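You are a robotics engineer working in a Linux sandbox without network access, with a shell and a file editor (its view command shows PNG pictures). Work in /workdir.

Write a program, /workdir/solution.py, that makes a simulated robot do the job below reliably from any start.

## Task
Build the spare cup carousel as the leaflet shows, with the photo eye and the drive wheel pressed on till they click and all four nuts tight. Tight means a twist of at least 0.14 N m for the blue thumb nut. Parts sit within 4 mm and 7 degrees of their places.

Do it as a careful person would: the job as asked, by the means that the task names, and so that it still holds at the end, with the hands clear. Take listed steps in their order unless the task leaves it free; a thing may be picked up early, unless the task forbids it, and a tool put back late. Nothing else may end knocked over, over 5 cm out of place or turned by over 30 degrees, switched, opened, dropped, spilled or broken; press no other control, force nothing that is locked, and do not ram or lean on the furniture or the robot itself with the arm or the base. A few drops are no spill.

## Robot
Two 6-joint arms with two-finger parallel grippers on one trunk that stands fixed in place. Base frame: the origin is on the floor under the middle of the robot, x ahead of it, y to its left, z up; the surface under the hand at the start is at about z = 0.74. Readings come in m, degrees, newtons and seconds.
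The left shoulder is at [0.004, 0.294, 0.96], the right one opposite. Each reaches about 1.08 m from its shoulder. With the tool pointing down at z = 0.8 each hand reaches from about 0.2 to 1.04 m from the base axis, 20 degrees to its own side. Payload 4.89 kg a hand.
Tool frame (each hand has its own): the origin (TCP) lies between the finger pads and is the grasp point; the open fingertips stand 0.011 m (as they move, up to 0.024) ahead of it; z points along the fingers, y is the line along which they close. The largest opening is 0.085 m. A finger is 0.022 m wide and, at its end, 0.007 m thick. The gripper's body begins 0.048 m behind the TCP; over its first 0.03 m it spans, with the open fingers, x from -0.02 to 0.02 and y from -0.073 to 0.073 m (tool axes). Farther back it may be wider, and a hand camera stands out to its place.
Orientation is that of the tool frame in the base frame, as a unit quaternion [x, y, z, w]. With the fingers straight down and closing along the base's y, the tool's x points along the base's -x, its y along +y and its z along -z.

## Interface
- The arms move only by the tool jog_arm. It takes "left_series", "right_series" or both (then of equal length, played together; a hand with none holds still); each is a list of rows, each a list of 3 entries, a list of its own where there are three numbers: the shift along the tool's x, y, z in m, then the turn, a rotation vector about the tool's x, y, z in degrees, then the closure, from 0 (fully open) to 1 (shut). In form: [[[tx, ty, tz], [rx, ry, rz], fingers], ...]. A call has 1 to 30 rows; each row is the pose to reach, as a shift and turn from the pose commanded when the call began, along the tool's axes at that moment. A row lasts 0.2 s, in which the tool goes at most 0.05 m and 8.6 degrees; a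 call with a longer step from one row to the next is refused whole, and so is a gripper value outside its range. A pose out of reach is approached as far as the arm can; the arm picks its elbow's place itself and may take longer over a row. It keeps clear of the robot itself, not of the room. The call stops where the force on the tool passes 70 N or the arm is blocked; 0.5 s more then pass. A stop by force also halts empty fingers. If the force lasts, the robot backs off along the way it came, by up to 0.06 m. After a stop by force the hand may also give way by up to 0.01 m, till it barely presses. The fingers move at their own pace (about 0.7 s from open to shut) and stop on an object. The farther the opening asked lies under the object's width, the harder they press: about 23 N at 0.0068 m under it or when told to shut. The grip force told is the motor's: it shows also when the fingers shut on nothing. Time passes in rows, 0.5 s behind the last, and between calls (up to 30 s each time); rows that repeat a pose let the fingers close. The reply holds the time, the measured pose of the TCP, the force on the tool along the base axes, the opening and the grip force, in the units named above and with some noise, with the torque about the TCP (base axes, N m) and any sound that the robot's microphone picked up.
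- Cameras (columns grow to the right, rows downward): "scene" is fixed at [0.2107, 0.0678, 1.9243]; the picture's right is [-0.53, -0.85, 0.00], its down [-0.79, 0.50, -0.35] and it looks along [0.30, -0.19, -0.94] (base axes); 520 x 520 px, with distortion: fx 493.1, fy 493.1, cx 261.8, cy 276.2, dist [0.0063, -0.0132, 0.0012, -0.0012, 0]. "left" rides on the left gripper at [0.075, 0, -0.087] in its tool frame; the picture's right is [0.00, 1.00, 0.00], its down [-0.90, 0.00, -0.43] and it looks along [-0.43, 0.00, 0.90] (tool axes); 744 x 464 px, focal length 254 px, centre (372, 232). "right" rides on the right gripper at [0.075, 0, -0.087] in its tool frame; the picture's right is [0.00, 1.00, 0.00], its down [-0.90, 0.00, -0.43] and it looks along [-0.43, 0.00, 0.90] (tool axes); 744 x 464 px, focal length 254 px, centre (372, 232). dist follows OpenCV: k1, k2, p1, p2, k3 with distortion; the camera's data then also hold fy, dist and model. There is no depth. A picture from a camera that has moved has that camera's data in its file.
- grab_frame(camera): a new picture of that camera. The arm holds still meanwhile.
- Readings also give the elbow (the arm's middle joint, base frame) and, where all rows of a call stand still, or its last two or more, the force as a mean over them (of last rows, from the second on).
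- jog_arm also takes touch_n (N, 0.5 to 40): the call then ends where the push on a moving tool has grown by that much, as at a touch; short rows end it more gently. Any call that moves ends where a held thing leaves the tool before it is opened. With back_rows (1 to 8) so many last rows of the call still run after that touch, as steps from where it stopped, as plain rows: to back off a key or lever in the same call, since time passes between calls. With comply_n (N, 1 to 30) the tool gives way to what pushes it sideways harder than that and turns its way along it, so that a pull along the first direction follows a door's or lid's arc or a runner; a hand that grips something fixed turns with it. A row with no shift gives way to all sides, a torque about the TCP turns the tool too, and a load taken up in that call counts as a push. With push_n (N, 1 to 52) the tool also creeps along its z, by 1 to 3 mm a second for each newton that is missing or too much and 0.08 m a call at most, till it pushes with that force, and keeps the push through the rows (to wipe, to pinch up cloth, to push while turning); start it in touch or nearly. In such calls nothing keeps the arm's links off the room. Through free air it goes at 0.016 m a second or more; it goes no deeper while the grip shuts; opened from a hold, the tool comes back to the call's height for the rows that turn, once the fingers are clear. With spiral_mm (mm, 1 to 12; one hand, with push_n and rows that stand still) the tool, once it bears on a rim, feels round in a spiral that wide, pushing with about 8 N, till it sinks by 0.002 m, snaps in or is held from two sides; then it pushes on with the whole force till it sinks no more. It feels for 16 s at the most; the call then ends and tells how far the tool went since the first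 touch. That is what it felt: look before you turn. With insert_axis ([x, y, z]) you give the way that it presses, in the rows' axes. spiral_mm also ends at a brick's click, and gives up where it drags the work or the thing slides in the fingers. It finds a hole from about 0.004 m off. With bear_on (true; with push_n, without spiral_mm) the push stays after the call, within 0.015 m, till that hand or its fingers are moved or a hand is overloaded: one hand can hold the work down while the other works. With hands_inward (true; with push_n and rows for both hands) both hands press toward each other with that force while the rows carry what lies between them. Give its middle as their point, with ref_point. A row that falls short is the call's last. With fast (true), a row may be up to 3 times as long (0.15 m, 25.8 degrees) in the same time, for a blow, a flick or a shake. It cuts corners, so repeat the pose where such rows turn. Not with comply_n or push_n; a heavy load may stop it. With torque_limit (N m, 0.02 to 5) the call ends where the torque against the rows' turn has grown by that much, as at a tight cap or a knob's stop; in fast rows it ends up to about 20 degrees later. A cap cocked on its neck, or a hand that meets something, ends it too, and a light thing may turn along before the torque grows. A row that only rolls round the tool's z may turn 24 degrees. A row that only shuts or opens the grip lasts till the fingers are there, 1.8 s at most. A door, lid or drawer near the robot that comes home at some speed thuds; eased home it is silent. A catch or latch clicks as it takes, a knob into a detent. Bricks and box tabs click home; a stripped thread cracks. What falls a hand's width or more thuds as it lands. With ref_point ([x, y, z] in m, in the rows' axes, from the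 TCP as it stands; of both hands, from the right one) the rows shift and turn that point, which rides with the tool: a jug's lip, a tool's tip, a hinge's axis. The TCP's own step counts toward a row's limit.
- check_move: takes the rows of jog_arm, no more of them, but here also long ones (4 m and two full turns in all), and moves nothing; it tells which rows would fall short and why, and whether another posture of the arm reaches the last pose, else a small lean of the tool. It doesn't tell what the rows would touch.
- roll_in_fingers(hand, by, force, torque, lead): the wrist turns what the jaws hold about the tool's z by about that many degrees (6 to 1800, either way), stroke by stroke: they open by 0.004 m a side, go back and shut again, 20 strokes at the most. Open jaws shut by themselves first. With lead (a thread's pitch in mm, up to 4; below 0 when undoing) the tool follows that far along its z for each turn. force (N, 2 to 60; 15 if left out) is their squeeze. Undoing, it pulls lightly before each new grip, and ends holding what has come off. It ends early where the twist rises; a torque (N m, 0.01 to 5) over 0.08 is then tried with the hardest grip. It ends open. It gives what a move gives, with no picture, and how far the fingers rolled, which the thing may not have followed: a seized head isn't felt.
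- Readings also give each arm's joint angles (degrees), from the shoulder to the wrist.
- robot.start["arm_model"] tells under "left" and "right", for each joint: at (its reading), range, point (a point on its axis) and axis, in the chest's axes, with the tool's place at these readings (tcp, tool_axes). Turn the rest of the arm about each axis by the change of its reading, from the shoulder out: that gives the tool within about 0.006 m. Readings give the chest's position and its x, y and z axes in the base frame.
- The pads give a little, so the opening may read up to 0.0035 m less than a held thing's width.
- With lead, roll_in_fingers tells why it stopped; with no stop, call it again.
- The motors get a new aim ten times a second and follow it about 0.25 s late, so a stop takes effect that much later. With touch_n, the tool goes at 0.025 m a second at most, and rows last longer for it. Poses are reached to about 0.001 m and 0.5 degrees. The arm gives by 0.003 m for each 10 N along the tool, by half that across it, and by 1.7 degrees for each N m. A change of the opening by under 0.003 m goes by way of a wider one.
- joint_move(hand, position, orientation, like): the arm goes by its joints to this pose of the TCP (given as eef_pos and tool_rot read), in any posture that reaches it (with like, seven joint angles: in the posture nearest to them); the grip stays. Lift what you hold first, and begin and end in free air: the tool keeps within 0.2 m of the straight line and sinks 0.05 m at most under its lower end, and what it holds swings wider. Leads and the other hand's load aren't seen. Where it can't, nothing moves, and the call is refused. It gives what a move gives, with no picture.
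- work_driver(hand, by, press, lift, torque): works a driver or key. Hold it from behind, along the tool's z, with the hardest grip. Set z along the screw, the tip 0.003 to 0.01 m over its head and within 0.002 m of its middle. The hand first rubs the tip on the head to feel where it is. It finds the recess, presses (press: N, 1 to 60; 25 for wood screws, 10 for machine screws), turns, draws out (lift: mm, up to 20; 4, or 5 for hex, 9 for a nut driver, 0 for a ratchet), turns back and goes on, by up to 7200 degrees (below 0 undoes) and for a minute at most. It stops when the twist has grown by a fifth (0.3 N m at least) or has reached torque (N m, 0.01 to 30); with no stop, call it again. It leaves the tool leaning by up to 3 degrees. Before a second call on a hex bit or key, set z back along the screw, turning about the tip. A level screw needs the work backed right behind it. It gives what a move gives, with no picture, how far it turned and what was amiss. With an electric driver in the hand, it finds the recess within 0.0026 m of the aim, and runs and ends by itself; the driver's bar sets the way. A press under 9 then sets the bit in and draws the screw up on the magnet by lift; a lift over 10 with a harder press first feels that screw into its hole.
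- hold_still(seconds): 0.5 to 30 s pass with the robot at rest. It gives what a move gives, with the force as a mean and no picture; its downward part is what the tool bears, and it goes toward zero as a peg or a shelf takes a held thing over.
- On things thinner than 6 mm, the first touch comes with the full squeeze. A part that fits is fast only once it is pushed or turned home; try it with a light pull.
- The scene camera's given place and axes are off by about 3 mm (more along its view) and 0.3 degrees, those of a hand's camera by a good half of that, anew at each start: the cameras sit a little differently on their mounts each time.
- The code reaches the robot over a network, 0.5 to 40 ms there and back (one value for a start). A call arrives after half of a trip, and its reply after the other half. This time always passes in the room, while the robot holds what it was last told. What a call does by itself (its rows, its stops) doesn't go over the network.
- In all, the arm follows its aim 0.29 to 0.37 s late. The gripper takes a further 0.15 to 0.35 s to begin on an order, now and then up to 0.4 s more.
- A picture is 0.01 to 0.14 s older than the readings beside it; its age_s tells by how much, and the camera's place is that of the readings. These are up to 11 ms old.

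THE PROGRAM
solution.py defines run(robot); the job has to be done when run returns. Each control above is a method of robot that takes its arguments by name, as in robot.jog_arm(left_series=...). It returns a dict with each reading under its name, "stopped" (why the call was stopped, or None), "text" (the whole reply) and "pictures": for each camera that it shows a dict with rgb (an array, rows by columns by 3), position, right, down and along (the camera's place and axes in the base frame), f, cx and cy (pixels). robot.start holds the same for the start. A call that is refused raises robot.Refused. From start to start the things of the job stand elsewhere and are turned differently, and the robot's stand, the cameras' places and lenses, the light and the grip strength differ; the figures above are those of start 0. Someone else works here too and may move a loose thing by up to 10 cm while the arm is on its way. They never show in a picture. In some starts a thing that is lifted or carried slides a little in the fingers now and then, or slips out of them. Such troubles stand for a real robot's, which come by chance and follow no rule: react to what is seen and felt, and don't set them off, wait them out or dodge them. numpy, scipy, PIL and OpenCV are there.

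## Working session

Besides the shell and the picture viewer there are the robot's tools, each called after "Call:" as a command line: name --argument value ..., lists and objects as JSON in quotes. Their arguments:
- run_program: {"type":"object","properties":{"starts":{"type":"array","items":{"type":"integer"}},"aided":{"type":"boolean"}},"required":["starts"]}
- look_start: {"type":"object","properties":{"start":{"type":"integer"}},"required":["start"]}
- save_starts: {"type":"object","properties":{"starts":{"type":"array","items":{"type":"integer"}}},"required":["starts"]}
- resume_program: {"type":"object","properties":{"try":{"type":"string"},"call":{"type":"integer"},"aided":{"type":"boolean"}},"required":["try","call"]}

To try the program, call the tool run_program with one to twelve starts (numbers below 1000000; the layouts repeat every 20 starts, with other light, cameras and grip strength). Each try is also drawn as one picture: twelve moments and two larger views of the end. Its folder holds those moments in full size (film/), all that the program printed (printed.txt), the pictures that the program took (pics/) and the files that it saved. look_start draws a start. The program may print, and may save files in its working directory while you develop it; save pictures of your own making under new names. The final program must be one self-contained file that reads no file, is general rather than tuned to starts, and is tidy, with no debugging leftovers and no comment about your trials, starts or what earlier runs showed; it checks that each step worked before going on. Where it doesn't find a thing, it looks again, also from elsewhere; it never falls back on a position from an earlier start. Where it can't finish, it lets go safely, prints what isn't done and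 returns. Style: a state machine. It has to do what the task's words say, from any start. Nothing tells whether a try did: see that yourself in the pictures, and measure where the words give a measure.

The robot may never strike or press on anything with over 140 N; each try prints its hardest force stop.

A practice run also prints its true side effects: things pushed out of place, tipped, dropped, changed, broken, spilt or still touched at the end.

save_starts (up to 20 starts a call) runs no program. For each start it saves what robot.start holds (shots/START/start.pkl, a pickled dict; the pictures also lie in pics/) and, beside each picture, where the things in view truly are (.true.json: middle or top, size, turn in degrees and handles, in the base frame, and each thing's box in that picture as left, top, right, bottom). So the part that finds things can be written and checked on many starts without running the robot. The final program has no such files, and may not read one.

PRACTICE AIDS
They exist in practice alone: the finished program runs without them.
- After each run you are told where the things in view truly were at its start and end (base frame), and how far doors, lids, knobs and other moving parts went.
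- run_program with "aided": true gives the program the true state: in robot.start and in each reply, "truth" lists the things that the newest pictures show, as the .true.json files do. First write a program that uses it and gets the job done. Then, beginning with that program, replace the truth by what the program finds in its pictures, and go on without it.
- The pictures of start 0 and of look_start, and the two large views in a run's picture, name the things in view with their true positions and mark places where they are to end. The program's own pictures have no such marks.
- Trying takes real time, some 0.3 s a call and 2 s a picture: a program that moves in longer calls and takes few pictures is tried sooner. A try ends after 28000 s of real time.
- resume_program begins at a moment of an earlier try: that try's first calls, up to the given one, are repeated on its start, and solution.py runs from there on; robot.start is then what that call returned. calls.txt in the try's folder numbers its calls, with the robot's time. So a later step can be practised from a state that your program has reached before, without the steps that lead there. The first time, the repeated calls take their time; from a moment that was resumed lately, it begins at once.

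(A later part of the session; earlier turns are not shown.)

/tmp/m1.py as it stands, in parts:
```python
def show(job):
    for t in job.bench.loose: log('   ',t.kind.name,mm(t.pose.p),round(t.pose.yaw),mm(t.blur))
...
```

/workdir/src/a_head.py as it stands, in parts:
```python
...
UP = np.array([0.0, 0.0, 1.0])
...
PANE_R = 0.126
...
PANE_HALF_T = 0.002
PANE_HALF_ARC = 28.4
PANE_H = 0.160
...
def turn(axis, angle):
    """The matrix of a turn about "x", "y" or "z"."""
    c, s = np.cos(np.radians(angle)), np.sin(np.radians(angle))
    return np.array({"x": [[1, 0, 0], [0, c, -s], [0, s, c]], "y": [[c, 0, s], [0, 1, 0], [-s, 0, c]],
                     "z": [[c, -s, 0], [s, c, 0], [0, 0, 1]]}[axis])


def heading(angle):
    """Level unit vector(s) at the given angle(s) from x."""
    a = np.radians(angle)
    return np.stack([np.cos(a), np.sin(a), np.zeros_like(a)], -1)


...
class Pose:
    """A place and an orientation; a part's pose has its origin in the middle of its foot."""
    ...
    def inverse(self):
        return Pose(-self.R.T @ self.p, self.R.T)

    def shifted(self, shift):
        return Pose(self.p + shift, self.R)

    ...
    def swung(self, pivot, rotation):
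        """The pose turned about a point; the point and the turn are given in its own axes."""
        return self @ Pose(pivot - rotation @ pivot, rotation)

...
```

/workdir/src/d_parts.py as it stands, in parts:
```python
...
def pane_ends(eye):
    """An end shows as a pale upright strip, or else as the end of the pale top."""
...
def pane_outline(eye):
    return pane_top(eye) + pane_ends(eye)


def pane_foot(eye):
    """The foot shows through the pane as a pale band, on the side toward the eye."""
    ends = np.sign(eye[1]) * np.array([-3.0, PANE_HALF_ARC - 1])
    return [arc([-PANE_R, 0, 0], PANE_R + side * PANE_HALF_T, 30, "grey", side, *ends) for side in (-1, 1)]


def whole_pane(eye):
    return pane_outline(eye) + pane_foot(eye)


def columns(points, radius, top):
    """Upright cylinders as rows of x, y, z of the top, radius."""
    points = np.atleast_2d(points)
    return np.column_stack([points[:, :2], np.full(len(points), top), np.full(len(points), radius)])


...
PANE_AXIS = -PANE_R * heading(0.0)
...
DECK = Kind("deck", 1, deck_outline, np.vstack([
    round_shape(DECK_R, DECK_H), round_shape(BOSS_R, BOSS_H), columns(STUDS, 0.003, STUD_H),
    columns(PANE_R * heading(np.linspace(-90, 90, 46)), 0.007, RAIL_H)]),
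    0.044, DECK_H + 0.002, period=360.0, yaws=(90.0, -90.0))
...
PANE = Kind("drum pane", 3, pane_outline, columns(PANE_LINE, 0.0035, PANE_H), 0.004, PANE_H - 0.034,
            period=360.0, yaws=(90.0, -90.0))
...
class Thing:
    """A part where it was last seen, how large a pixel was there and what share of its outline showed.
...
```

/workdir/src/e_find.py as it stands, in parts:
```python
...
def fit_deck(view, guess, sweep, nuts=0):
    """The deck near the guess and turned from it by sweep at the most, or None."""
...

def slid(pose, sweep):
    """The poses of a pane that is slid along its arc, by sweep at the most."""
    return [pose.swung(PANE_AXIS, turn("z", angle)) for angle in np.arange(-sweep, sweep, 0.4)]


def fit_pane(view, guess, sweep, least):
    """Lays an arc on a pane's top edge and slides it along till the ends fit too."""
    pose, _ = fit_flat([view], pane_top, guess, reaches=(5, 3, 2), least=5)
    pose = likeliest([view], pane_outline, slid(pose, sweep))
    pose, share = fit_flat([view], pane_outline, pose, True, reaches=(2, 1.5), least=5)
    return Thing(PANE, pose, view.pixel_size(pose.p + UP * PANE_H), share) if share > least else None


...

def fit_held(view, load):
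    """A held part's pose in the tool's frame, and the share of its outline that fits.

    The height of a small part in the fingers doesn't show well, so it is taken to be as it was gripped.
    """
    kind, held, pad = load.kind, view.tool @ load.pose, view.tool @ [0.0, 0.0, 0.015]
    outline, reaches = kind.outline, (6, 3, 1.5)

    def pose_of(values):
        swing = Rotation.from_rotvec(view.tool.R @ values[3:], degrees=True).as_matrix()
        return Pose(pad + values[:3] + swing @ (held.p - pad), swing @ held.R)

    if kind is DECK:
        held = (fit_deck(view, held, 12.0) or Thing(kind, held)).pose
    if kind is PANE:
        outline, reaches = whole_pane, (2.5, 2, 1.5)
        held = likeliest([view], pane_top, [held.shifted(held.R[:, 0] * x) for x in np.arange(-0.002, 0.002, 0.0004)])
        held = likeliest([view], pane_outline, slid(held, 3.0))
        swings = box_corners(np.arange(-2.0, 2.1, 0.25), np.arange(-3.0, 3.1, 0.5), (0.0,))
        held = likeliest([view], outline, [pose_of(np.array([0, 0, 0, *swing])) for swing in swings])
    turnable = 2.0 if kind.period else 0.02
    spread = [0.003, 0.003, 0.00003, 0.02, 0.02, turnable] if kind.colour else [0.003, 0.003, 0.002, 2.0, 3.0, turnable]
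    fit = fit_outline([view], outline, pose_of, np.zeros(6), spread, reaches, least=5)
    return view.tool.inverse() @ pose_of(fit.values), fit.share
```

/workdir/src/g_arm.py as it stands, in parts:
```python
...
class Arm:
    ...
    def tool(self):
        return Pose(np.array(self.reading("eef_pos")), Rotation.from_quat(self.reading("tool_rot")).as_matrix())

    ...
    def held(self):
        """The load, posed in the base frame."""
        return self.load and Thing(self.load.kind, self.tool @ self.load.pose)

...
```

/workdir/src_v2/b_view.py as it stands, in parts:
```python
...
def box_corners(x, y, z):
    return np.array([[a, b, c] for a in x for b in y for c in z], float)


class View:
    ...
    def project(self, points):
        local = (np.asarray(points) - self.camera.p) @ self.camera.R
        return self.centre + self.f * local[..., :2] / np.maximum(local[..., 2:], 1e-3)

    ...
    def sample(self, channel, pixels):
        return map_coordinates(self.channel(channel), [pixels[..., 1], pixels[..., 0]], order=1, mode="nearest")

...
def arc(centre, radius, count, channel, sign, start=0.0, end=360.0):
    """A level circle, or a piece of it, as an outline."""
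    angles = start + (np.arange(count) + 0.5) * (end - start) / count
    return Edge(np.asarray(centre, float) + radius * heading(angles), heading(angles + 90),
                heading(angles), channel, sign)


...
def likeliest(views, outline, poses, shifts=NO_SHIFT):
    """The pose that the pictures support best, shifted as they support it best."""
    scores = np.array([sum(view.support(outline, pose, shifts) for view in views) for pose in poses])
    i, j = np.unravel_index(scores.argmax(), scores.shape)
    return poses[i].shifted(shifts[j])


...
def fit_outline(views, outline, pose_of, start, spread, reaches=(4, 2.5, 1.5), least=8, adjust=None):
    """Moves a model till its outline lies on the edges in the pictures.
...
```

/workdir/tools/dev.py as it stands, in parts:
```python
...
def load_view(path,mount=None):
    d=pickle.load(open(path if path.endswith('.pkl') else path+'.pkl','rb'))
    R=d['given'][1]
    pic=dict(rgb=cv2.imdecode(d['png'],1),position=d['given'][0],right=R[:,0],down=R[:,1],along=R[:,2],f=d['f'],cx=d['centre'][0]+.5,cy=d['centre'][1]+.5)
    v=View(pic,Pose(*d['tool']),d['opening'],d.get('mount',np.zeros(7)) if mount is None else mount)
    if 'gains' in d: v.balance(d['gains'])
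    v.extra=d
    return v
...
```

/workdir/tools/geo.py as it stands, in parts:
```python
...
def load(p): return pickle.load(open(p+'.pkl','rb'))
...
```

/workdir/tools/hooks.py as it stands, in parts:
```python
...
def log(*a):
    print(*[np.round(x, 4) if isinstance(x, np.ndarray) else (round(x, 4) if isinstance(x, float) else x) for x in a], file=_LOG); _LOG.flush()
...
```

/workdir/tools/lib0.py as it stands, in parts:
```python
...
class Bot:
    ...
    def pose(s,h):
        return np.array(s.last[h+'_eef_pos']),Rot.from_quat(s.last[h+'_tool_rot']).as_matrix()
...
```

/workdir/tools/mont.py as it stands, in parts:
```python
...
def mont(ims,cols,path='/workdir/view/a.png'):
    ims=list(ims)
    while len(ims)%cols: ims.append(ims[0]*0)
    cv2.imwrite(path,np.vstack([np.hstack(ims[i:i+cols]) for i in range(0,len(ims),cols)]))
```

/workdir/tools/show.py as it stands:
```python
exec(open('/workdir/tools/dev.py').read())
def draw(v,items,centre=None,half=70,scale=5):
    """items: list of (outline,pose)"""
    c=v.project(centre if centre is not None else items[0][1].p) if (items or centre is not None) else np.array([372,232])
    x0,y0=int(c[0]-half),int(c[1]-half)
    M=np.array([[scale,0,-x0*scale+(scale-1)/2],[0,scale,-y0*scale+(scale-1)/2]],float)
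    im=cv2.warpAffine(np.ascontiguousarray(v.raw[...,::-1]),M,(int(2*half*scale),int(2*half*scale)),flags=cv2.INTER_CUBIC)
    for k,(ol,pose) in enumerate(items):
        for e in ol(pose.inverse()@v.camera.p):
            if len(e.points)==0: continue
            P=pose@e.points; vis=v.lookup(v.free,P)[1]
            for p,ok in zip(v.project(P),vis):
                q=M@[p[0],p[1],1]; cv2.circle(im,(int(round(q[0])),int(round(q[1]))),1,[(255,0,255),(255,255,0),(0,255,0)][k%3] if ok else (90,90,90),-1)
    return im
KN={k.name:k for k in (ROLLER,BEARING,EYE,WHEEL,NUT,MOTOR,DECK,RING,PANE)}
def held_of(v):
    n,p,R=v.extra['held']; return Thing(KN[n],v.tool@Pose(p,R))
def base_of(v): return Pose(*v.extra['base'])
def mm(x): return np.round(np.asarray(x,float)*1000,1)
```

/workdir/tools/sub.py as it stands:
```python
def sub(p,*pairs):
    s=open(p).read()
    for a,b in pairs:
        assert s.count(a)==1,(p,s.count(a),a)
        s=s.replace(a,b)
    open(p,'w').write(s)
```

```bash
cd /workdir; cat > /tmp/a28.py <<'E'
exec(open('/workdir/tools/show.py').read())
f='/tmp/heldpanes.pkl'
if not os.path.exists(f):
    L=[]
    for p in sorted(glob.glob('runs/*/v*.pkl')):
        try: d=pickle.load(open(p,'rb'))
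        except Exception: continue
        if d.get('held') and d['held'][0]=='drum pane' and 'gains' in d: L.append(p)
    pickle.dump(L,open(f,'wb'))
L=pickle.load(open(f,'rb')); k=int(sys.argv[1]); out={}
for p in L[k::2]:
    v=load_view(p); nm,P,R=v.extra['held']; load=Thing(PANE,Pose(P,R)); pose,sh=fit_held(v,load)
    out[p]=(*mm(pose.p-load.pose.p),*Rotation.from_matrix(pose.R@load.pose.R.T).as_rotvec(degrees=True).round(1),round(sh,2),*mm(pose.p))
pickle.dump(out,open(f'/tmp/hp_{sys.argv[2]}_{k}.pkl','wb'))
E
time python3 /tmp/a28.py 0 old & sleep 25; python3 /tmp/a28.py 1 old; wait
python3 - <<'E'
exec(open('/workdir/tools/sub.py').read())
sub('/workdir/src/e_find.py',("def slid(pose, sweep):","def slid(pose, sweep, step):"),("np.arange(-sweep, sweep, 0.4)]","np.arange(-sweep, sweep, step)]"),("slid(pose, sweep))","slid(pose, sweep, 0.4))"),("slid(held, 3.0))","slid(held, 3.0, 0.1))"))
E
python3 /tmp/a28.py 0 fine & python3 /tmp/a28.py 1 fine; wait
cat > /tmp/a29.py <<'E'
import pickle,sys,numpy as np
D=[{**pickle.load(open(f'/tmp/hp_{t}_0.pkl','rb')),**pickle.load(open(f'/tmp/hp_{t}_1.pkl','rb'))} for t in sys.argv[1:]]
print(len(D[0]))
for p in sorted(D[0]):
    A=[np.array(d[p]) for d in D]
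    if max(abs(a[0]) for a in A)>2 or abs(A[0][0]-A[-1][0])>1: print(p[5:],*[f'| {a[:7].tolist()} x={a[7]}' for a in A])
for d in D:
    A=np.array(list(d.values())); print('rms',np.sqrt((A[:,:6]**2).mean(0)).round(2),'share',A[:,6].mean().round(3))
E
python3 /tmp/a29.py old fine
```

```text
153
012_start0/v327.pkl | [7.3, 0.2, -0.0, -0.7, -0.1, 1.8, 0.58] x=-22.0 | [5.2, 0.1, -0.6, -0.4, -0.3, 0.9, 0.58] x=-24.1
012_start0/v333.pkl | [-0.4, -2.1, -1.0, 1.2, 2.5, -2.0, 0.51] x=-29.7 | [8.3, -2.1, 0.2, 0.4, 1.8, 2.0, 0.52] x=-21.0
012_start0/v339.pkl | [5.9, -1.5, -0.1, 0.0, -0.3, 1.4, 0.51] x=-23.4 | [6.2, -1.5, 1.9, -0.1, 0.2, 1.7, 0.44] x=-23.1
012_start1/v360.pkl | [-3.4, -0.8, -0.8, 0.3, -1.2, -0.5, 0.78] x=-1.7 | [-3.3, -0.8, -1.0, 0.3, -1.2, -0.6, 0.79] x=-1.7
013_start1/v351.pkl | [2.3, -1.6, 1.1, 0.2, 0.6, 0.1, 0.84] x=3.3 | [2.0, -1.7, -0.9, 0.5, 0.5, -0.1, 0.75] x=3.0
013_start7/v328.pkl | [-3.2, 2.5, 0.4, -0.8, -1.1, 0.1, 0.87] x=0.7 | [-3.2, 2.5, 0.4, -0.8, -1.1, 0.1, 0.87] x=0.7
013_start7/v338.pkl | [-2.3, 1.2, 0.9, -0.5, -0.7, 0.4, 0.9] x=0.8 | [-2.3, 1.2, 1.0, -0.5, -0.7, 0.4, 0.9] x=0.8
013_start7/v349.pkl | [-2.4, 2.1, 2.0, -0.9, -0.6, 0.5, 0.86] x=1.6 | [-2.4, 2.1, 2.0, -0.9, -0.6, 0.5, 0.86] x=1.6
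013_start7/v354.pkl | [-3.7, 3.2, 0.5, -1.1, -1.3, 0.0, 0.85] x=1.6 | [-3.8, 3.2, 0.6, -1.1, -1.3, 0.1, 0.85] x=1.6
013_start7/v359.pkl | [-2.2, 2.4, 2.8, -0.8, -0.4, 0.5, 0.87] x=2.0 | [-2.1, 2.4, 2.6, -0.8, -0.4, 0.5, 0.87] x=2.0
013_start8/v351.pkl | [-2.1, 1.3, 2.1, -0.5, -0.6, 0.5, 0.88] x=-1.2 | [-2.1, 1.3, 2.1, -0.5, -0.6, 0.5, 0.89] x=-1.2
013_start8/v362.pkl | [-2.1, 1.4, 3.0, -0.6, -0.4, 0.8, 0.85] x=-0.7 | [-2.6, 1.4, 1.9, -0.5, -0.8, 0.6, 0.87] x=-1.2
013_start8/v389.pkl | [-2.4, 0.9, 1.5, -0.3, -0.6, 0.6, 0.88] x=-1.1 | [-1.9, 0.9, 2.6, -0.5, -0.2, 0.8, 0.89] x=-0.6
018_start57/v346.pkl | [-1.6, 0.1, -3.1, 0.2, -1.1, -0.3, 0.82] x=-1.9 | [-0.5, 0.4, -0.2, -0.0, -0.2, 0.1, 0.78] x=-0.7
019_start1/v308.pkl | [2.9, -0.3, -0.6, -0.0, 0.4, -0.3, 0.9] x=2.5 | [2.9, -0.3, -0.6, -0.0, 0.4, -0.3, 0.9] x=2.5
019_start1/v328.pkl | [-6.1, 0.3, 2.3, -0.7, -5.4, 2.0, 0.59] x=-3.5 | [-6.1, 0.3, 2.3, -0.7, -5.4, 2.0, 0.59] x=-3.5
019_start1/v339.pkl | [-5.5, 0.5, -2.2, 0.4, 0.3, -1.6, 0.9] x=-9.0 | [-5.5, 0.6, -1.9, 0.4, 0.3, -1.6, 0.88] x=-9.0
019_start1/v357.pkl | [-4.9, 0.1, -1.1, 0.0, -2.1, -0.2, 0.83] x=-15.5 | [-4.9, 0.1, -1.0, 0.0, -2.0, -0.2, 0.83] x=-15.4
019_start1/v403.pkl | [-1.9, 0.7, 0.3, -0.2, -0.6, 0.1, 0.85] x=-19.2 | [-2.2, 0.7, 0.2, -0.2, -0.7, 0.1, 0.87] x=-19.6
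019_start1/v420.pkl | [-2.3, -0.2, 0.5, -0.0, -1.1, 0.3, 0.84] x=-20.0 | [-2.2, -0.2, 0.5, -0.0, -1.1, 0.3, 0.85] x=-20.0
019_start1/v434.pkl | [-4.8, 0.1, -1.0, 0.1, -1.9, -0.2, 0.78] x=-23.9 | [-4.9, 0.1, -1.1, 0.1, -1.9, -0.2, 0.77] x=-23.9
019_start1/v469.pkl | [-2.5, 0.4, -2.5, -0.1, -0.8, -0.2, 0.79] x=-26.5 | [-0.9, 0.6, 0.3, -0.1, -0.3, 0.1, 0.82] x=-24.9
019_start1/v520.pkl | [3.9, 0.4, 0.7, -0.0, 1.6, 0.0, 0.74] x=-19.3 | [3.9, 0.4, 0.4, 0.0, 1.6, -0.1, 0.75] x=-19.4
020_start62/v370.pkl | [-1.8, 1.2, -0.7, -0.4, -0.3, 1.0, 0.79] x=-2.5 | [0.9, 1.1, 1.6, -0.1, 0.8, -0.2, 0.79] x=0.3
020_start73/v346.pkl | [-2.1, 0.3, -2.4, -0.3, -0.1, -0.6, 0.74] x=-1.7 | [-2.1, 0.3, -2.4, -0.3, -0.1, -0.6, 0.74] x=-1.7
020_start73/v397.pkl | [-8.4, -0.0, 1.9, 0.7, -3.0, 0.2, 0.55] x=-9.0 | [-9.9, 0.0, 4.3, 0.4, -4.0, -0.1, 0.68] x=-10.5
020_start74/v338.pkl | [-4.9, 0.1, -0.7, -0.3, -1.5, 2.0, 0.72] x=-35.3 | [-5.0, 0.1, -1.5, -0.4, -1.6, 2.2, 0.75] x=-35.4
020_start74/v356.pkl | [2.6, -0.6, 1.2, 0.3, 1.1, -0.4, 0.69] x=-32.8 | [2.6, -0.6, 1.3, 0.3, 1.1, -0.4, 0.69] x=-32.7
023_start106/v490.pkl | [12.5, -8.5, 0.7, 2.8, 1.8, 4.5, 0.34] x=11.5 | [-4.9, -7.4, -2.8, 2.4, -1.5, -2.5, 0.39] x=-5.9
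026_start158/v231.pkl | [7.2, 0.2, -0.1, -0.1, 0.1, 2.5, 0.72] x=6.9 | [0.9, 0.1, 1.5, -0.2, 0.6, -0.4, 0.75] x=0.6
026_start158/v239.pkl | [-0.6, 0.4, 0.1, -0.1, -0.6, 0.1, 0.68] x=6.4 | [-7.5, 0.3, 1.7, -0.2, -0.1, -3.1, 0.79] x=-0.6
026_start158/v247.pkl | [-0.5, 0.2, -0.8, -0.3, -0.5, 0.3, 0.66] x=5.7 | [-3.8, 0.1, -1.4, -0.2, -0.7, -1.1, 0.71] x=2.5
026_start158/v254.pkl | [-4.0, 0.1, -1.5, 0.0, -1.4, -0.4, 0.7] x=1.7 | [-6.5, 0.0, -1.2, -0.1, -1.1, -1.6, 0.72] x=-0.8
026_start158/v270.pkl | [-4.0, -0.1, 0.7, -0.1, -0.3, -1.4, 0.7] x=-2.3 | [-3.9, -0.1, 0.3, -0.1, -0.2, -1.4, 0.72] x=-2.2
026_start158/v274.pkl | [-0.4, 0.2, -0.2, 0.0, 0.1, 0.1, 0.7] x=-2.8 | [-5.1, 0.2, -1.1, 0.2, 0.1, -2.3, 0.79] x=-7.4
rms [2.21 1.05 1.27 0.39 0.78 0.72] share 0.783
rms [2.21 1.   1.26 0.36 0.79 0.71] share 0.785
real	0m40.962s
user	0m24.312s
sys	0m2.006s
```

```bash
cd /workdir; cat > /tmp/a27.py <<'E'
exec(open('/workdir/tools/show.py').read())
ims=[]
for p in sys.argv[1:]:
    v=load_view('runs/'+p)
    nm,P,R=v.extra['held']; load=Thing(PANE,Pose(P,R)); pose,sh=fit_held(v,load); print(p,mm(pose.p-load.pose.p),mm(pose.p),sh)
    ims.append(draw(v,[(whole_pane,v.tool@pose)],centre=v.tool@[0.045,0,0.0],half=85,scale=3.5))
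mont(ims,3)
E
python3 /tmp/a27.py 026_start158/v247 026_start158/v270 026_start158/v274 026_start158/v279 020_start73/v397 020_start62/v370
```

```text
026_start158/v247 [-3.8  0.1 -1.4] [  2.5   0.6 149.1] 0.7142857142857143
026_start158/v270 [-3.9 -0.1  0.3] [ -2.2   0.6 148.7] 0.7238095238095238
026_start158/v274 [-5.1  0.2 -1.1] [ -7.4   0.9 148. ] 0.7850467289719626
026_start158/v279 [-0.6  0.1 -0.3] [ -3.3   0.9 148.7] 0.7142857142857143
020_start73/v397 [-9.9  0.   4.3] [-10.5   0.4 152.6] 0.6788990825688074
020_start62/v370 [0.9 1.1 1.6] [  0.3   1.1 150.1] 0.7909090909090909
```

View /workdir/view/a.png

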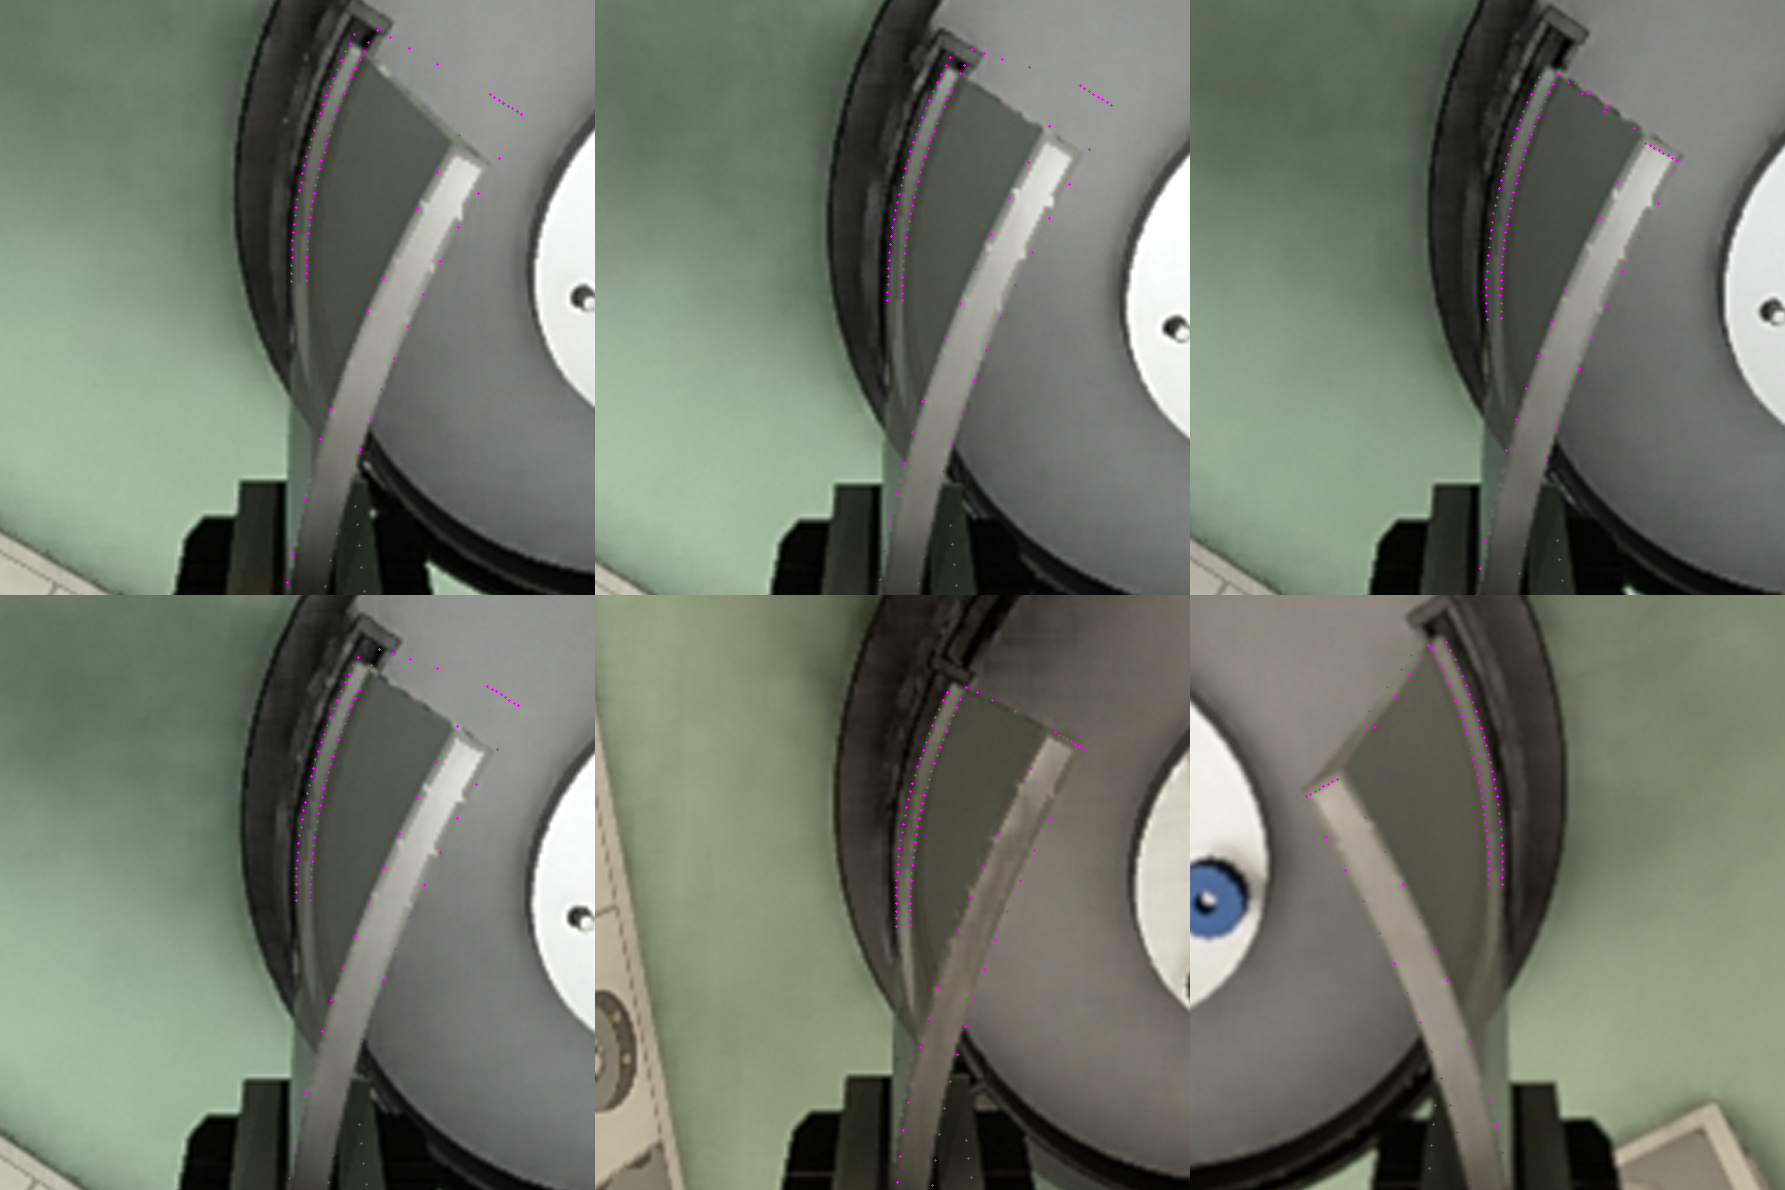

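```bash
cd /workdir; python3 - <<'E'
exec(open('/workdir/tools/sub.py').read())
sub('/workdir/src/d_parts.py',('''def whole_pane(eye):
    return pane_outline(eye) + pane_foot(eye)''','''def pane_tip(eye):
    """The last bit of the top, which is near the eye when the pane is held."""
    ends = np.sign(eye[1]) * (PANE_HALF_ARC - np.array([3.0, 0.0]))
    return [arc([-PANE_R, 0, PANE_H], PANE_R + side * PANE_HALF_T, 8, "pale", side, *ends) for side in (-1, 1)]


def whole_pane(eye):
    return pane_outline(eye) + pane_foot(eye) + pane_tip(eye)'''))
sub('/workdir/src/e_find.py',("        held = likeliest([view], pane_outline, slid(held, 3.0, 0.1))","        held = likeliest([view], lambda eye: pane_ends(eye) + pane_tip(eye), slid(held, 5.0, 0.1))"))
E
python3 /tmp/a28.py 0 tip & python3 /tmp/a28.py 1 tip; wait; sed -i 's/if max(abs(a\[0\]) for a in A)>2 or abs/if abs/' /tmp/a29.py; python3 /tmp/a29.py fine tip
```

```text
153
012_start0/v327.pkl | [5.2, 0.1, -0.6, -0.4, -0.3, 0.9, 0.58] x=-24.1 | [6.4, 0.2, 1.4, -0.6, 0.3, 1.4, 0.51] x=-22.9
012_start0/v333.pkl | [8.3, -2.1, 0.2, 0.4, 1.8, 2.0, 0.52] x=-21.0 | [13.8, -1.9, 0.0, -0.1, 1.3, 4.5, 0.47] x=-15.5
012_start0/v339.pkl | [6.2, -1.5, 1.9, -0.1, 0.2, 1.7, 0.44] x=-23.1 | [15.0, -1.0, 0.4, -0.4, 1.1, 5.5, 0.41] x=-14.3
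018_start57/v346.pkl | [-0.5, 0.4, -0.2, -0.0, -0.2, 0.1, 0.78] x=-0.7 | [-1.7, 0.1, -2.8, 0.2, -1.1, -0.3, 0.78] x=-1.9
019_start1/v328.pkl | [-6.1, 0.3, 2.3, -0.7, -5.4, 2.0, 0.59] x=-3.5 | [-2.6, 0.4, 0.1, -1.4, -1.9, 3.1, 0.67] x=0.1
019_start1/v357.pkl | [-4.9, 0.1, -1.0, 0.0, -2.0, -0.2, 0.83] x=-15.4 | [-14.3, 0.5, -4.6, 0.5, -2.1, -4.7, 0.76] x=-24.8
020_start73/v397.pkl | [-9.9, 0.0, 4.3, 0.4, -4.0, -0.1, 0.68] x=-10.5 | [-14.8, 0.1, 3.2, 0.5, -4.1, -2.4, 0.63] x=-15.4
020_start74/v338.pkl | [-5.0, 0.1, -1.5, -0.4, -1.6, 2.2, 0.75] x=-35.4 | [-2.0, 0.1, -1.4, 0.2, -0.5, 1.1, 0.64] x=-32.4
026_start158/v247.pkl | [-3.8, 0.1, -1.4, -0.2, -0.7, -1.1, 0.71] x=2.5 | [-7.5, 0.0, 0.4, -0.3, -0.0, -2.6, 0.74] x=-1.3
026_start158/v254.pkl | [-6.5, 0.0, -1.2, -0.1, -1.1, -1.6, 0.72] x=-0.8 | [-9.8, -0.0, 1.0, -0.1, -0.6, -2.7, 0.7] x=-4.0
026_start158/v262.pkl | [-0.0, -0.0, 0.3, -0.0, -0.4, 0.5, 0.72] x=1.7 | [-12.1, -0.0, -0.5, 0.2, -0.5, -5.1, 0.75] x=-10.4
026_start158/v270.pkl | [-3.9, -0.1, 0.3, -0.1, -0.2, -1.4, 0.72] x=-2.2 | [-7.8, -0.2, 1.5, -0.1, 0.3, -3.0, 0.69] x=-6.1
026_start158/v279.pkl | [-0.6, 0.1, -0.3, 0.1, -0.2, -0.2, 0.71] x=-3.3 | [-8.8, 0.2, -1.1, 0.3, -0.2, -4.2, 0.69] x=-11.6
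rms [2.21 1.   1.26 0.36 0.79 0.71] share 0.785
rms [3.32 1.01 1.31 0.37 0.67 1.17] share 0.773
```

```bash
cd /workdir; python3 - <<'E'
exec(open('/workdir/tools/sub.py').read())
s=open('/workdir/src/d_parts.py').read()
a=s.index('def pane_tip'); b=s.index('def columns')
s=s[:a]+'''def pane_tip(eye):
    """The end toward the eye: the pale top runs up to it, and a top that runs on past it counts against it."""
    return pane_ends(eye) + [arc([-PANE_R, 0, PANE_H], PANE_R + side * PANE_HALF_T, 8, "pale", -side * past,
                                 *np.sign(eye[1]) * (PANE_HALF_ARC + np.array([0.0, 2.0 * past])))
                             for side in (-1, 1) for past in (-1, 1)]


def whole_pane(eye):
    return pane_outline(eye) + pane_foot(eye)


'''+s[b:]
open('/workdir/src/d_parts.py','w').write(s)
sub('/workdir/src/e_find.py',("lambda eye: pane_ends(eye) + pane_tip(eye), slid(held, 5.0, 0.1))","pane_tip, slid(held, 5.0, 0.1))"))
E
python3 /tmp/a28.py 0 tip & python3 /tmp/a28.py 1 tip; wait; python3 /tmp/a29.py fine tip
```

```text
153
012_start0/v333.pkl | [8.3, -2.1, 0.2, 0.4, 1.8, 2.0, 0.52] x=-21.0 | [13.6, -1.9, 3.9, -0.5, 1.0, 4.9, 0.56] x=-15.7
012_start0/v339.pkl | [6.2, -1.5, 1.9, -0.1, 0.2, 1.7, 0.44] x=-23.1 | [13.4, -1.2, 1.4, -0.4, 0.7, 5.0, 0.49] x=-15.9
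019_start1/v481.pkl | [-0.1, -0.5, -0.8, 0.2, -0.0, -0.2, 0.67] x=-25.0 | [4.8, -0.3, -0.1, -0.2, -0.0, 2.0, 0.64] x=-20.1
020_start73/v397.pkl | [-9.9, 0.0, 4.3, 0.4, -4.0, -0.1, 0.68] x=-10.5 | [-8.4, -0.0, 1.9, 0.7, -3.0, 0.2, 0.55] x=-9.0
020_start79/v427.pkl | [1.0, -0.5, -2.9, -0.1, -1.4, 1.2, 0.65] x=30.8 | [5.8, -0.3, -3.5, 0.3, -0.8, 3.1, 0.62] x=35.5
026_start158/v247.pkl | [-3.8, 0.1, -1.4, -0.2, -0.7, -1.1, 0.71] x=2.5 | [-8.2, 0.1, -0.6, -0.3, -0.3, -3.2, 0.79] x=-2.0
026_start158/v254.pkl | [-6.5, 0.0, -1.2, -0.1, -1.1, -1.6, 0.72] x=-0.8 | [-10.9, 0.0, -0.2, 0.0, -1.1, -3.4, 0.79] x=-5.2
026_start158/v262.pkl | [-0.0, -0.0, 0.3, -0.0, -0.4, 0.5, 0.72] x=1.7 | [-12.3, -0.0, 0.4, 0.2, -0.3, -5.1, 0.8] x=-10.5
026_start158/v270.pkl | [-3.9, -0.1, 0.3, -0.1, -0.2, -1.4, 0.72] x=-2.2 | [-8.4, -0.2, 0.4, -0.1, 0.0, -3.3, 0.77] x=-6.7
026_start158/v279.pkl | [-0.6, 0.1, -0.3, 0.1, -0.2, -0.2, 0.71] x=-3.3 | [-3.6, 0.2, 0.6, -0.0, 0.4, -1.8, 0.79] x=-6.3
rms [2.21 1.   1.26 0.36 0.79 0.71] share 0.785
rms [3.02 0.98 1.23 0.36 0.65 1.1 ] share 0.787
```

```bash
cd /workdir; python3 /tmp/a27.py 026_start158/v254 026_start158/v262 026_start158/v279 019_start1/v481 020_start79/v427 020_start73/v397
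```

```text
026_start158/v254 [-10.9   0.   -0.2] [ -5.2   0.7 149.4] 0.7870370370370371
026_start158/v262 [-12.3  -0.    0.4] [-10.5   0.8 148.5] 0.7961165048543689
026_start158/v279 [-3.6  0.2  0.6] [ -6.3   1.  149.5] 0.7850467289719626
019_start1/v481 [ 4.8 -0.3 -0.1] [-2.010e+01  1.000e-01  1.438e+02] 0.6388888888888888
020_start79/v427 [ 5.8 -0.3 -3.5] [ 35.5  -0.3 146.2] 0.625
020_start73/v397 [-8.4 -0.   1.9] [ -9.    0.4 150.1] 0.5454545454545454
```

View /workdir/view/a.png

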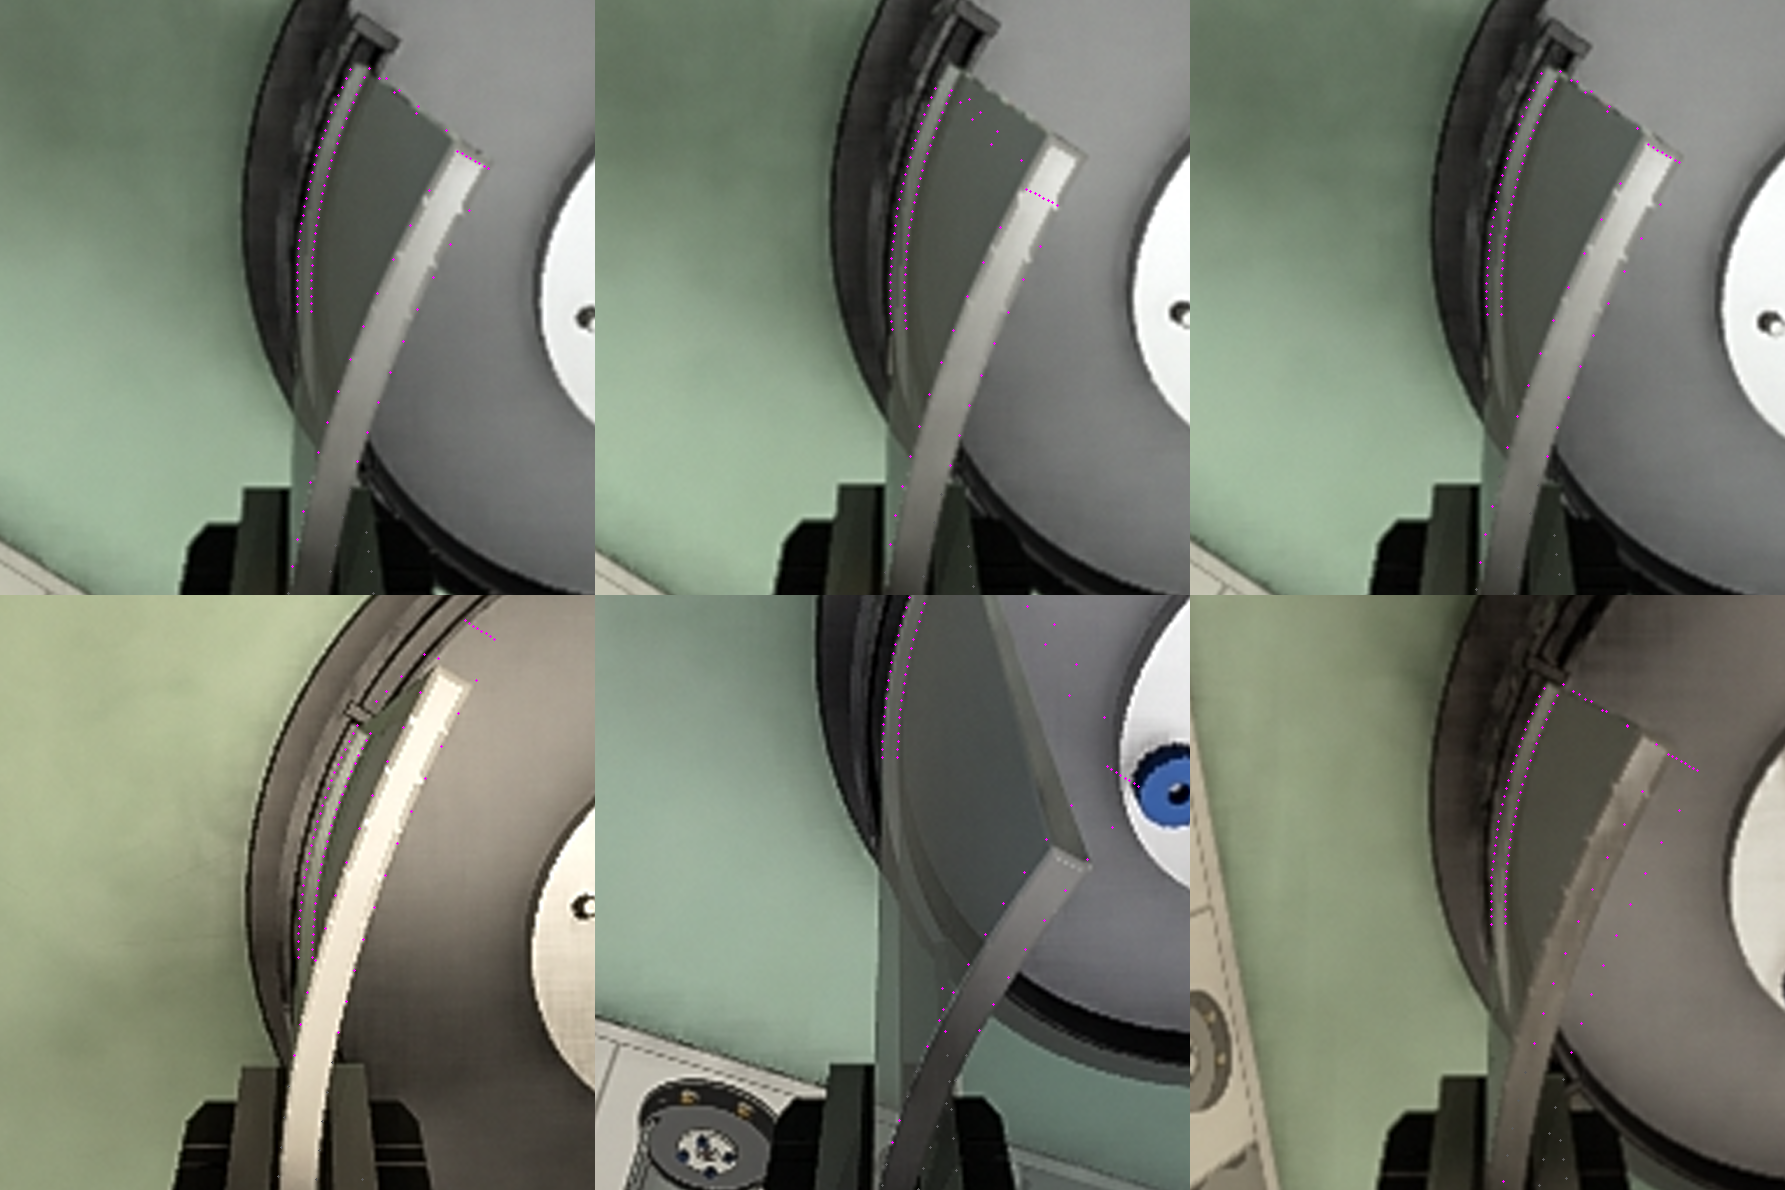

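```bash
cd /workdir; python3 - <<'E'
exec(open('/workdir/tools/sub.py').read())
s=open('/workdir/src/d_parts.py').read()
a=s.index('def pane_tip'); b=s.index('def whole_pane')
s=s[:a]+s[b:]
open('/workdir/src/d_parts.py','w').write(s)
sub('/workdir/src/e_find.py',("        held = likeliest([view], pane_tip, slid(held, 5.0, 0.1))","        held = likeliest([view], pane_outline, slid(slid_to_end(view, held), 0.6, 0.1))"),
('def fit_pane(view, guess','''def slid_to_end(view, pose):
    """A held pane, slid along its arc till it ends where its pale top stops standing out from its dark face."""
    side, slides = np.sign((pose.inverse() @ view.camera.p)[1]), np.arange(-9.0, 5.0, 0.05)
    radii = PANE_R + np.array([-0.0007, 0.0, 0.0007, 0.0034, 0.004])[:, None, None]
    points = PANE_AXIS + UP * PANE_H + radii * heading(side * (PANE_HALF_ARC + slides))
    pale = view.sample("pale", view.project(pose @ points))
    contrast = pale[:3].mean(0) - pale[3:].mean(0)
    gains = np.clip(contrast / max(np.median(contrast[slides < -4]), 5.0), 0, 1) - 0.5
    return pose.swung(PANE_AXIS, turn("z", side * slides[np.cumsum(gains).argmax()]))


def fit_pane(view, guess'''))
E
python3 /tmp/a28.py 0 reg & python3 /tmp/a28.py 1 reg; wait; python3 /tmp/a29.py fine reg
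```

```text
153
012_start0/v327.pkl | [5.2, 0.1, -0.6, -0.4, -0.3, 0.9, 0.58] x=-24.1 | [9.5, 0.2, 0.7, -0.9, -0.3, 3.0, 0.58] x=-19.8
012_start0/v333.pkl | [8.3, -2.1, 0.2, 0.4, 1.8, 2.0, 0.52] x=-21.0 | [14.2, -1.9, 0.6, -0.2, 0.9, 4.9, 0.55] x=-15.1
012_start0/v339.pkl | [6.2, -1.5, 1.9, -0.1, 0.2, 1.7, 0.44] x=-23.1 | [13.2, -1.2, 1.7, -0.4, 0.6, 5.1, 0.45] x=-16.0
018_start42/v418.pkl | [-0.1, 0.6, 1.5, -0.3, -1.2, 0.6, 0.66] x=56.7 | [-18.6, 2.0, 10.2, -4.2, 1.3, -8.0, 0.53] x=38.1
018_start42/v423.pkl | [-0.0, -0.5, 0.2, 0.2, 0.1, 0.1, 0.64] x=56.6 | [-21.1, 0.9, 4.8, -2.6, -2.4, -9.2, 0.51] x=35.6
018_start42/v428.pkl | [-0.1, 0.1, 0.1, -0.2, -0.4, -0.1, 0.67] x=56.5 | [-18.9, 1.3, 8.0, -3.4, -0.3, -8.2, 0.52] x=37.8
018_start42/v433.pkl | [0.4, 0.4, 0.3, -0.0, 0.3, 0.0, 0.64] x=56.9 | [-22.1, 2.0, 5.3, -3.1, -2.8, -9.6, 0.52] x=34.4
018_start42/v438.pkl | [-0.1, -0.3, 0.1, 0.2, 0.1, 0.2, 0.65] x=56.8 | [-21.2, 1.4, 5.2, -2.9, -0.8, -9.6, 0.49] x=35.7
018_start42/v443.pkl | [-0.1, 0.3, -0.5, -0.2, -0.1, -0.5, 0.67] x=56.5 | [-23.7, 1.8, 6.0, -3.3, -2.9, -10.2, 0.54] x=33.0
018_start42/v448.pkl | [-0.1, -0.5, 0.7, 0.0, -0.7, 0.6, 0.58] x=56.6 | [-17.6, 0.8, 7.1, -3.1, 0.4, -7.6, 0.47] x=39.1
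018_start42/v453.pkl | [0.1, 0.2, -0.3, 0.0, 0.5, -0.2, 0.64] x=56.7 | [-23.3, 1.4, 5.0, -2.5, -3.4, -9.7, 0.5] x=33.3
018_start42/v459.pkl | [0.2, -0.0, 0.7, 0.0, 0.4, -0.2, 0.65] x=57.0 | [-18.0, 1.2, 4.7, -2.6, -1.0, -8.4, 0.54] x=38.7
019_start1/v434.pkl | [-4.9, 0.1, -1.1, 0.1, -1.9, -0.2, 0.77] x=-23.9 | [-2.6, 0.1, -0.5, -0.1, -2.0, 1.0, 0.72] x=-21.7
019_start1/v440.pkl | [0.8, 0.1, 0.1, -0.1, 0.1, 0.2, 0.91] x=-23.1 | [3.7, 0.1, 1.0, -0.3, 0.2, 1.6, 0.84] x=-20.2
020_start73/v397.pkl | [-9.9, 0.0, 4.3, 0.4, -4.0, -0.1, 0.68] x=-10.5 | [-14.7, 0.1, 3.3, 0.5, -4.1, -2.4, 0.65] x=-15.4
020_start74/v356.pkl | [2.6, -0.6, 1.3, 0.3, 1.1, -0.4, 0.69] x=-32.7 | [-3.3, -0.4, 0.1, -0.3, 0.3, 1.3, 0.56] x=-38.7
020_start74/v378.pkl | [0.2, 0.2, -0.5, 0.1, 0.5, -0.1, 0.71] x=29.9 | [10.0, 0.6, -3.4, 1.2, 0.0, 4.4, 0.52] x=39.7
020_start74/v383.pkl | [-0.2, -0.0, 0.7, -0.0, 0.1, 0.2, 0.66] x=29.7 | [13.1, 1.0, -3.9, 1.4, -0.5, 6.0, 0.44] x=43.0
020_start74/v388.pkl | [0.1, -0.1, 0.3, -0.0, -0.0, 0.1, 0.62] x=29.7 | [10.0, 0.4, -3.4, 1.3, -0.9, 4.8, 0.4] x=39.5
020_start79/v395.pkl | [1.2, 0.0, -0.5, -0.3, 0.1, 1.2, 0.81] x=30.9 | [0.0, -0.3, -3.4, 0.2, -1.4, 1.0, 0.75] x=29.7
020_start79/v427.pkl | [1.0, -0.5, -2.9, -0.1, -1.4, 1.2, 0.65] x=30.8 | [9.2, -0.0, -4.0, 0.6, -0.4, 4.6, 0.68] x=39.0
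023_start106/v490.pkl | [-4.9, -7.4, -2.8, 2.4, -1.5, -2.5, 0.39] x=-5.9 | [-6.7, -7.3, 1.1, 2.5, 0.6, -5.4, 0.36] x=-7.7
026_start158/v247.pkl | [-3.8, 0.1, -1.4, -0.2, -0.7, -1.1, 0.71] x=2.5 | [-7.7, 0.1, -1.0, -0.4, -0.2, -2.9, 0.79] x=-1.4
026_start158/v254.pkl | [-6.5, 0.0, -1.2, -0.1, -1.1, -1.6, 0.72] x=-0.8 | [-10.9, 0.0, -0.6, 0.0, -1.1, -3.5, 0.8] x=-5.2
026_start158/v262.pkl | [-0.0, -0.0, 0.3, -0.0, -0.4, 0.5, 0.72] x=1.7 | [-7.7, -0.1, 0.3, 0.0, -0.1, -3.1, 0.79] x=-5.9
026_start158/v270.pkl | [-3.9, -0.1, 0.3, -0.1, -0.2, -1.4, 0.72] x=-2.2 | [-8.5, -0.2, 1.1, -0.0, 0.0, -3.3, 0.79] x=-6.8
026_start158/v279.pkl | [-0.6, 0.1, -0.3, 0.1, -0.2, -0.2, 0.71] x=-3.3 | [-3.6, 0.2, 0.6, -0.0, 0.4, -1.8, 0.79] x=-6.3
rms [2.21 1.   1.26 0.36 0.79 0.71] share 0.785
rms [6.13 1.05 2.09 0.86 0.91 2.59] share 0.774
```

```bash
cd /workdir; python3 - <<'E'
s=open('/workdir/src/e_find.py').read()
a=s.index('def fit_held')
s=s[:a]+'''def fit_gripped(view, kind, held):
    """A held part's pose near the guess, in the tool's frame, and the share of its outline that fits.

    The height of a small part in the fingers doesn't show well, so it is taken to be as it was gripped.
    """
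    outline, reaches, pad = kind.outline, (6, 3, 1.5), view.tool @ [0.0, 0.0, 0.015]

    def pose_of(values):
        swing = Rotation.from_rotvec(view.tool.R @ values[3:], degrees=True).as_matrix()
        return Pose(pad + values[:3] + swing @ (held.p - pad), swing @ held.R)

    if kind is PANE:
        outline, reaches = whole_pane, (2.5, 2, 1.5)
        swings = box_corners(np.arange(-2.0, 2.1, 0.25), np.arange(-3.0, 3.1, 0.5), (0.0,))
        held = likeliest([view], outline, [pose_of(np.array([0, 0, 0, *swing])) for swing in swings])
    turnable = 2.0 if kind.period else 0.02
    spread = [0.003, 0.003, 0.00003, 0.02, 0.02, turnable] if kind.colour else [0.003, 0.003, 0.002, 2.0, 3.0, turnable]
    fit = fit_outline([view], outline, pose_of, np.zeros(6), spread, reaches, least=5)
    return view.tool.inverse() @ pose_of(fit.values), fit.share


def fit_held(view, load):
    """Like fit_gripped, for a part that may have slid in the fingers.  A pane's end is sought in two ways."""
    kind, held = load.kind, view.tool @ load.pose
    if kind is DECK:
        held = (fit_deck(view, held, 12.0) or Thing(kind, held)).pose
    if kind is not PANE:
        return fit_gripped(view, kind, held)
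    held = likeliest([view], pane_top, [held.shifted(held.R[:, 0] * x) for x in np.arange(-0.002, 0.002, 0.0004)])
    by_edge, by_band = (fit_gripped(view, kind, likeliest([view], pane_outline, poses))
                        for poses in (slid(held, 3.0, 0.1), slid(slid_to_end(view, held), 0.6, 0.1)))
    return by_band if by_band[1] > by_edge[1] + 0.04 else by_edge
'''
open('/workdir/src/e_find.py','w').write(s)
E
python3 /tmp/a28.py 0 two & python3 /tmp/a28.py 1 two; wait; python3 /tmp/a29.py fine two
```

```text
153
026_start158/v247.pkl | [-3.8, 0.1, -1.4, -0.2, -0.7, -1.1, 0.71] x=2.5 | [-7.7, 0.1, -1.0, -0.4, -0.2, -2.9, 0.79] x=-1.4
026_start158/v254.pkl | [-6.5, 0.0, -1.2, -0.1, -1.1, -1.6, 0.72] x=-0.8 | [-10.9, 0.0, -0.6, 0.0, -1.1, -3.5, 0.8] x=-5.2
026_start158/v262.pkl | [-0.0, -0.0, 0.3, -0.0, -0.4, 0.5, 0.72] x=1.7 | [-7.7, -0.1, 0.3, 0.0, -0.1, -3.1, 0.79] x=-5.9
026_start158/v270.pkl | [-3.9, -0.1, 0.3, -0.1, -0.2, -1.4, 0.72] x=-2.2 | [-8.5, -0.2, 1.1, -0.0, 0.0, -3.3, 0.79] x=-6.8
026_start158/v279.pkl | [-0.6, 0.1, -0.3, 0.1, -0.2, -0.2, 0.71] x=-3.3 | [-3.6, 0.2, 0.6, -0.0, 0.4, -1.8, 0.79] x=-6.3
rms [2.21 1.   1.26 0.36 0.79 0.71] share 0.785
rms [2.56 1.   1.26 0.36 0.78 0.87] share 0.789
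```

```bash
cd /workdir; python3 - <<'E'
import glob,re
for f in sorted(glob.glob('runs/0[12]*/log.txt')):
    L=open(f).read().split('\n'); last=None; out=[]; pend=None; cal=None
    for l in L:
        if l.startswith('cal '): cal=l.split()[-2]
        m=re.match(r'deck .* yaw (\S+) ',l)
        if m:
            if pend is not None: out.append(f'{pend}->{m.group(1)}'); pend=None
            last=m.group(1)
        if l.startswith('-- turn_deck'): pend=last
    if out: print(f[5:-8],'base',cal,*out,'final',last)
E
```

```text
013_start1 base 0.16 -3.9->-1.6 -5.0->-1.9 final -1.6
013_start2 base -0.15 -4.6->-1.2 -3.3->-2.1 final -2.1
013_start7 base 0.11 -3.5->-0.7 final -1.4
013_start8 base 0.03 -5.3->-1.1 -3.3->-1.5 -4.7->-1.8 final -1.9
014_start22 base 0.08 -8.8->-0.4 3.2->-0.1 final -0.1
017_start0 base None -16.6->-1.8 -12.1->-1.5 final -1.5
018_start42 base 0.33 -8.6->-1.5 -7.2->0.0 final 0.5
018_start57 base 0.09 -11.8->-1.2 -22.2->-1.6 final -1.2
019_start1 base 0.12 7.8->1.6 final 1.6
020_start62 base 0.01 -11.3->-1.9 final -1.8
020_start73 base -0.22 -7.5->-1.0 4.2->-0.3 final -0.4
020_start74 base 0.06 -8.8->-0.8 final -0.5
020_start79 base -0.15 -11.0->-0.7 final -0.6
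023_start106 base 0.15 -5.0->-2.6 -2.6->-1.9 -2.6->-1.5 -2.3->-1.1 final -1.2
026_start151 base -0.01 -2.8->0.4 -2.8->1.4 1.4->-1.0 final -1.0
026_start158 base 0.29 -0.6->1.6 final 0.3
```

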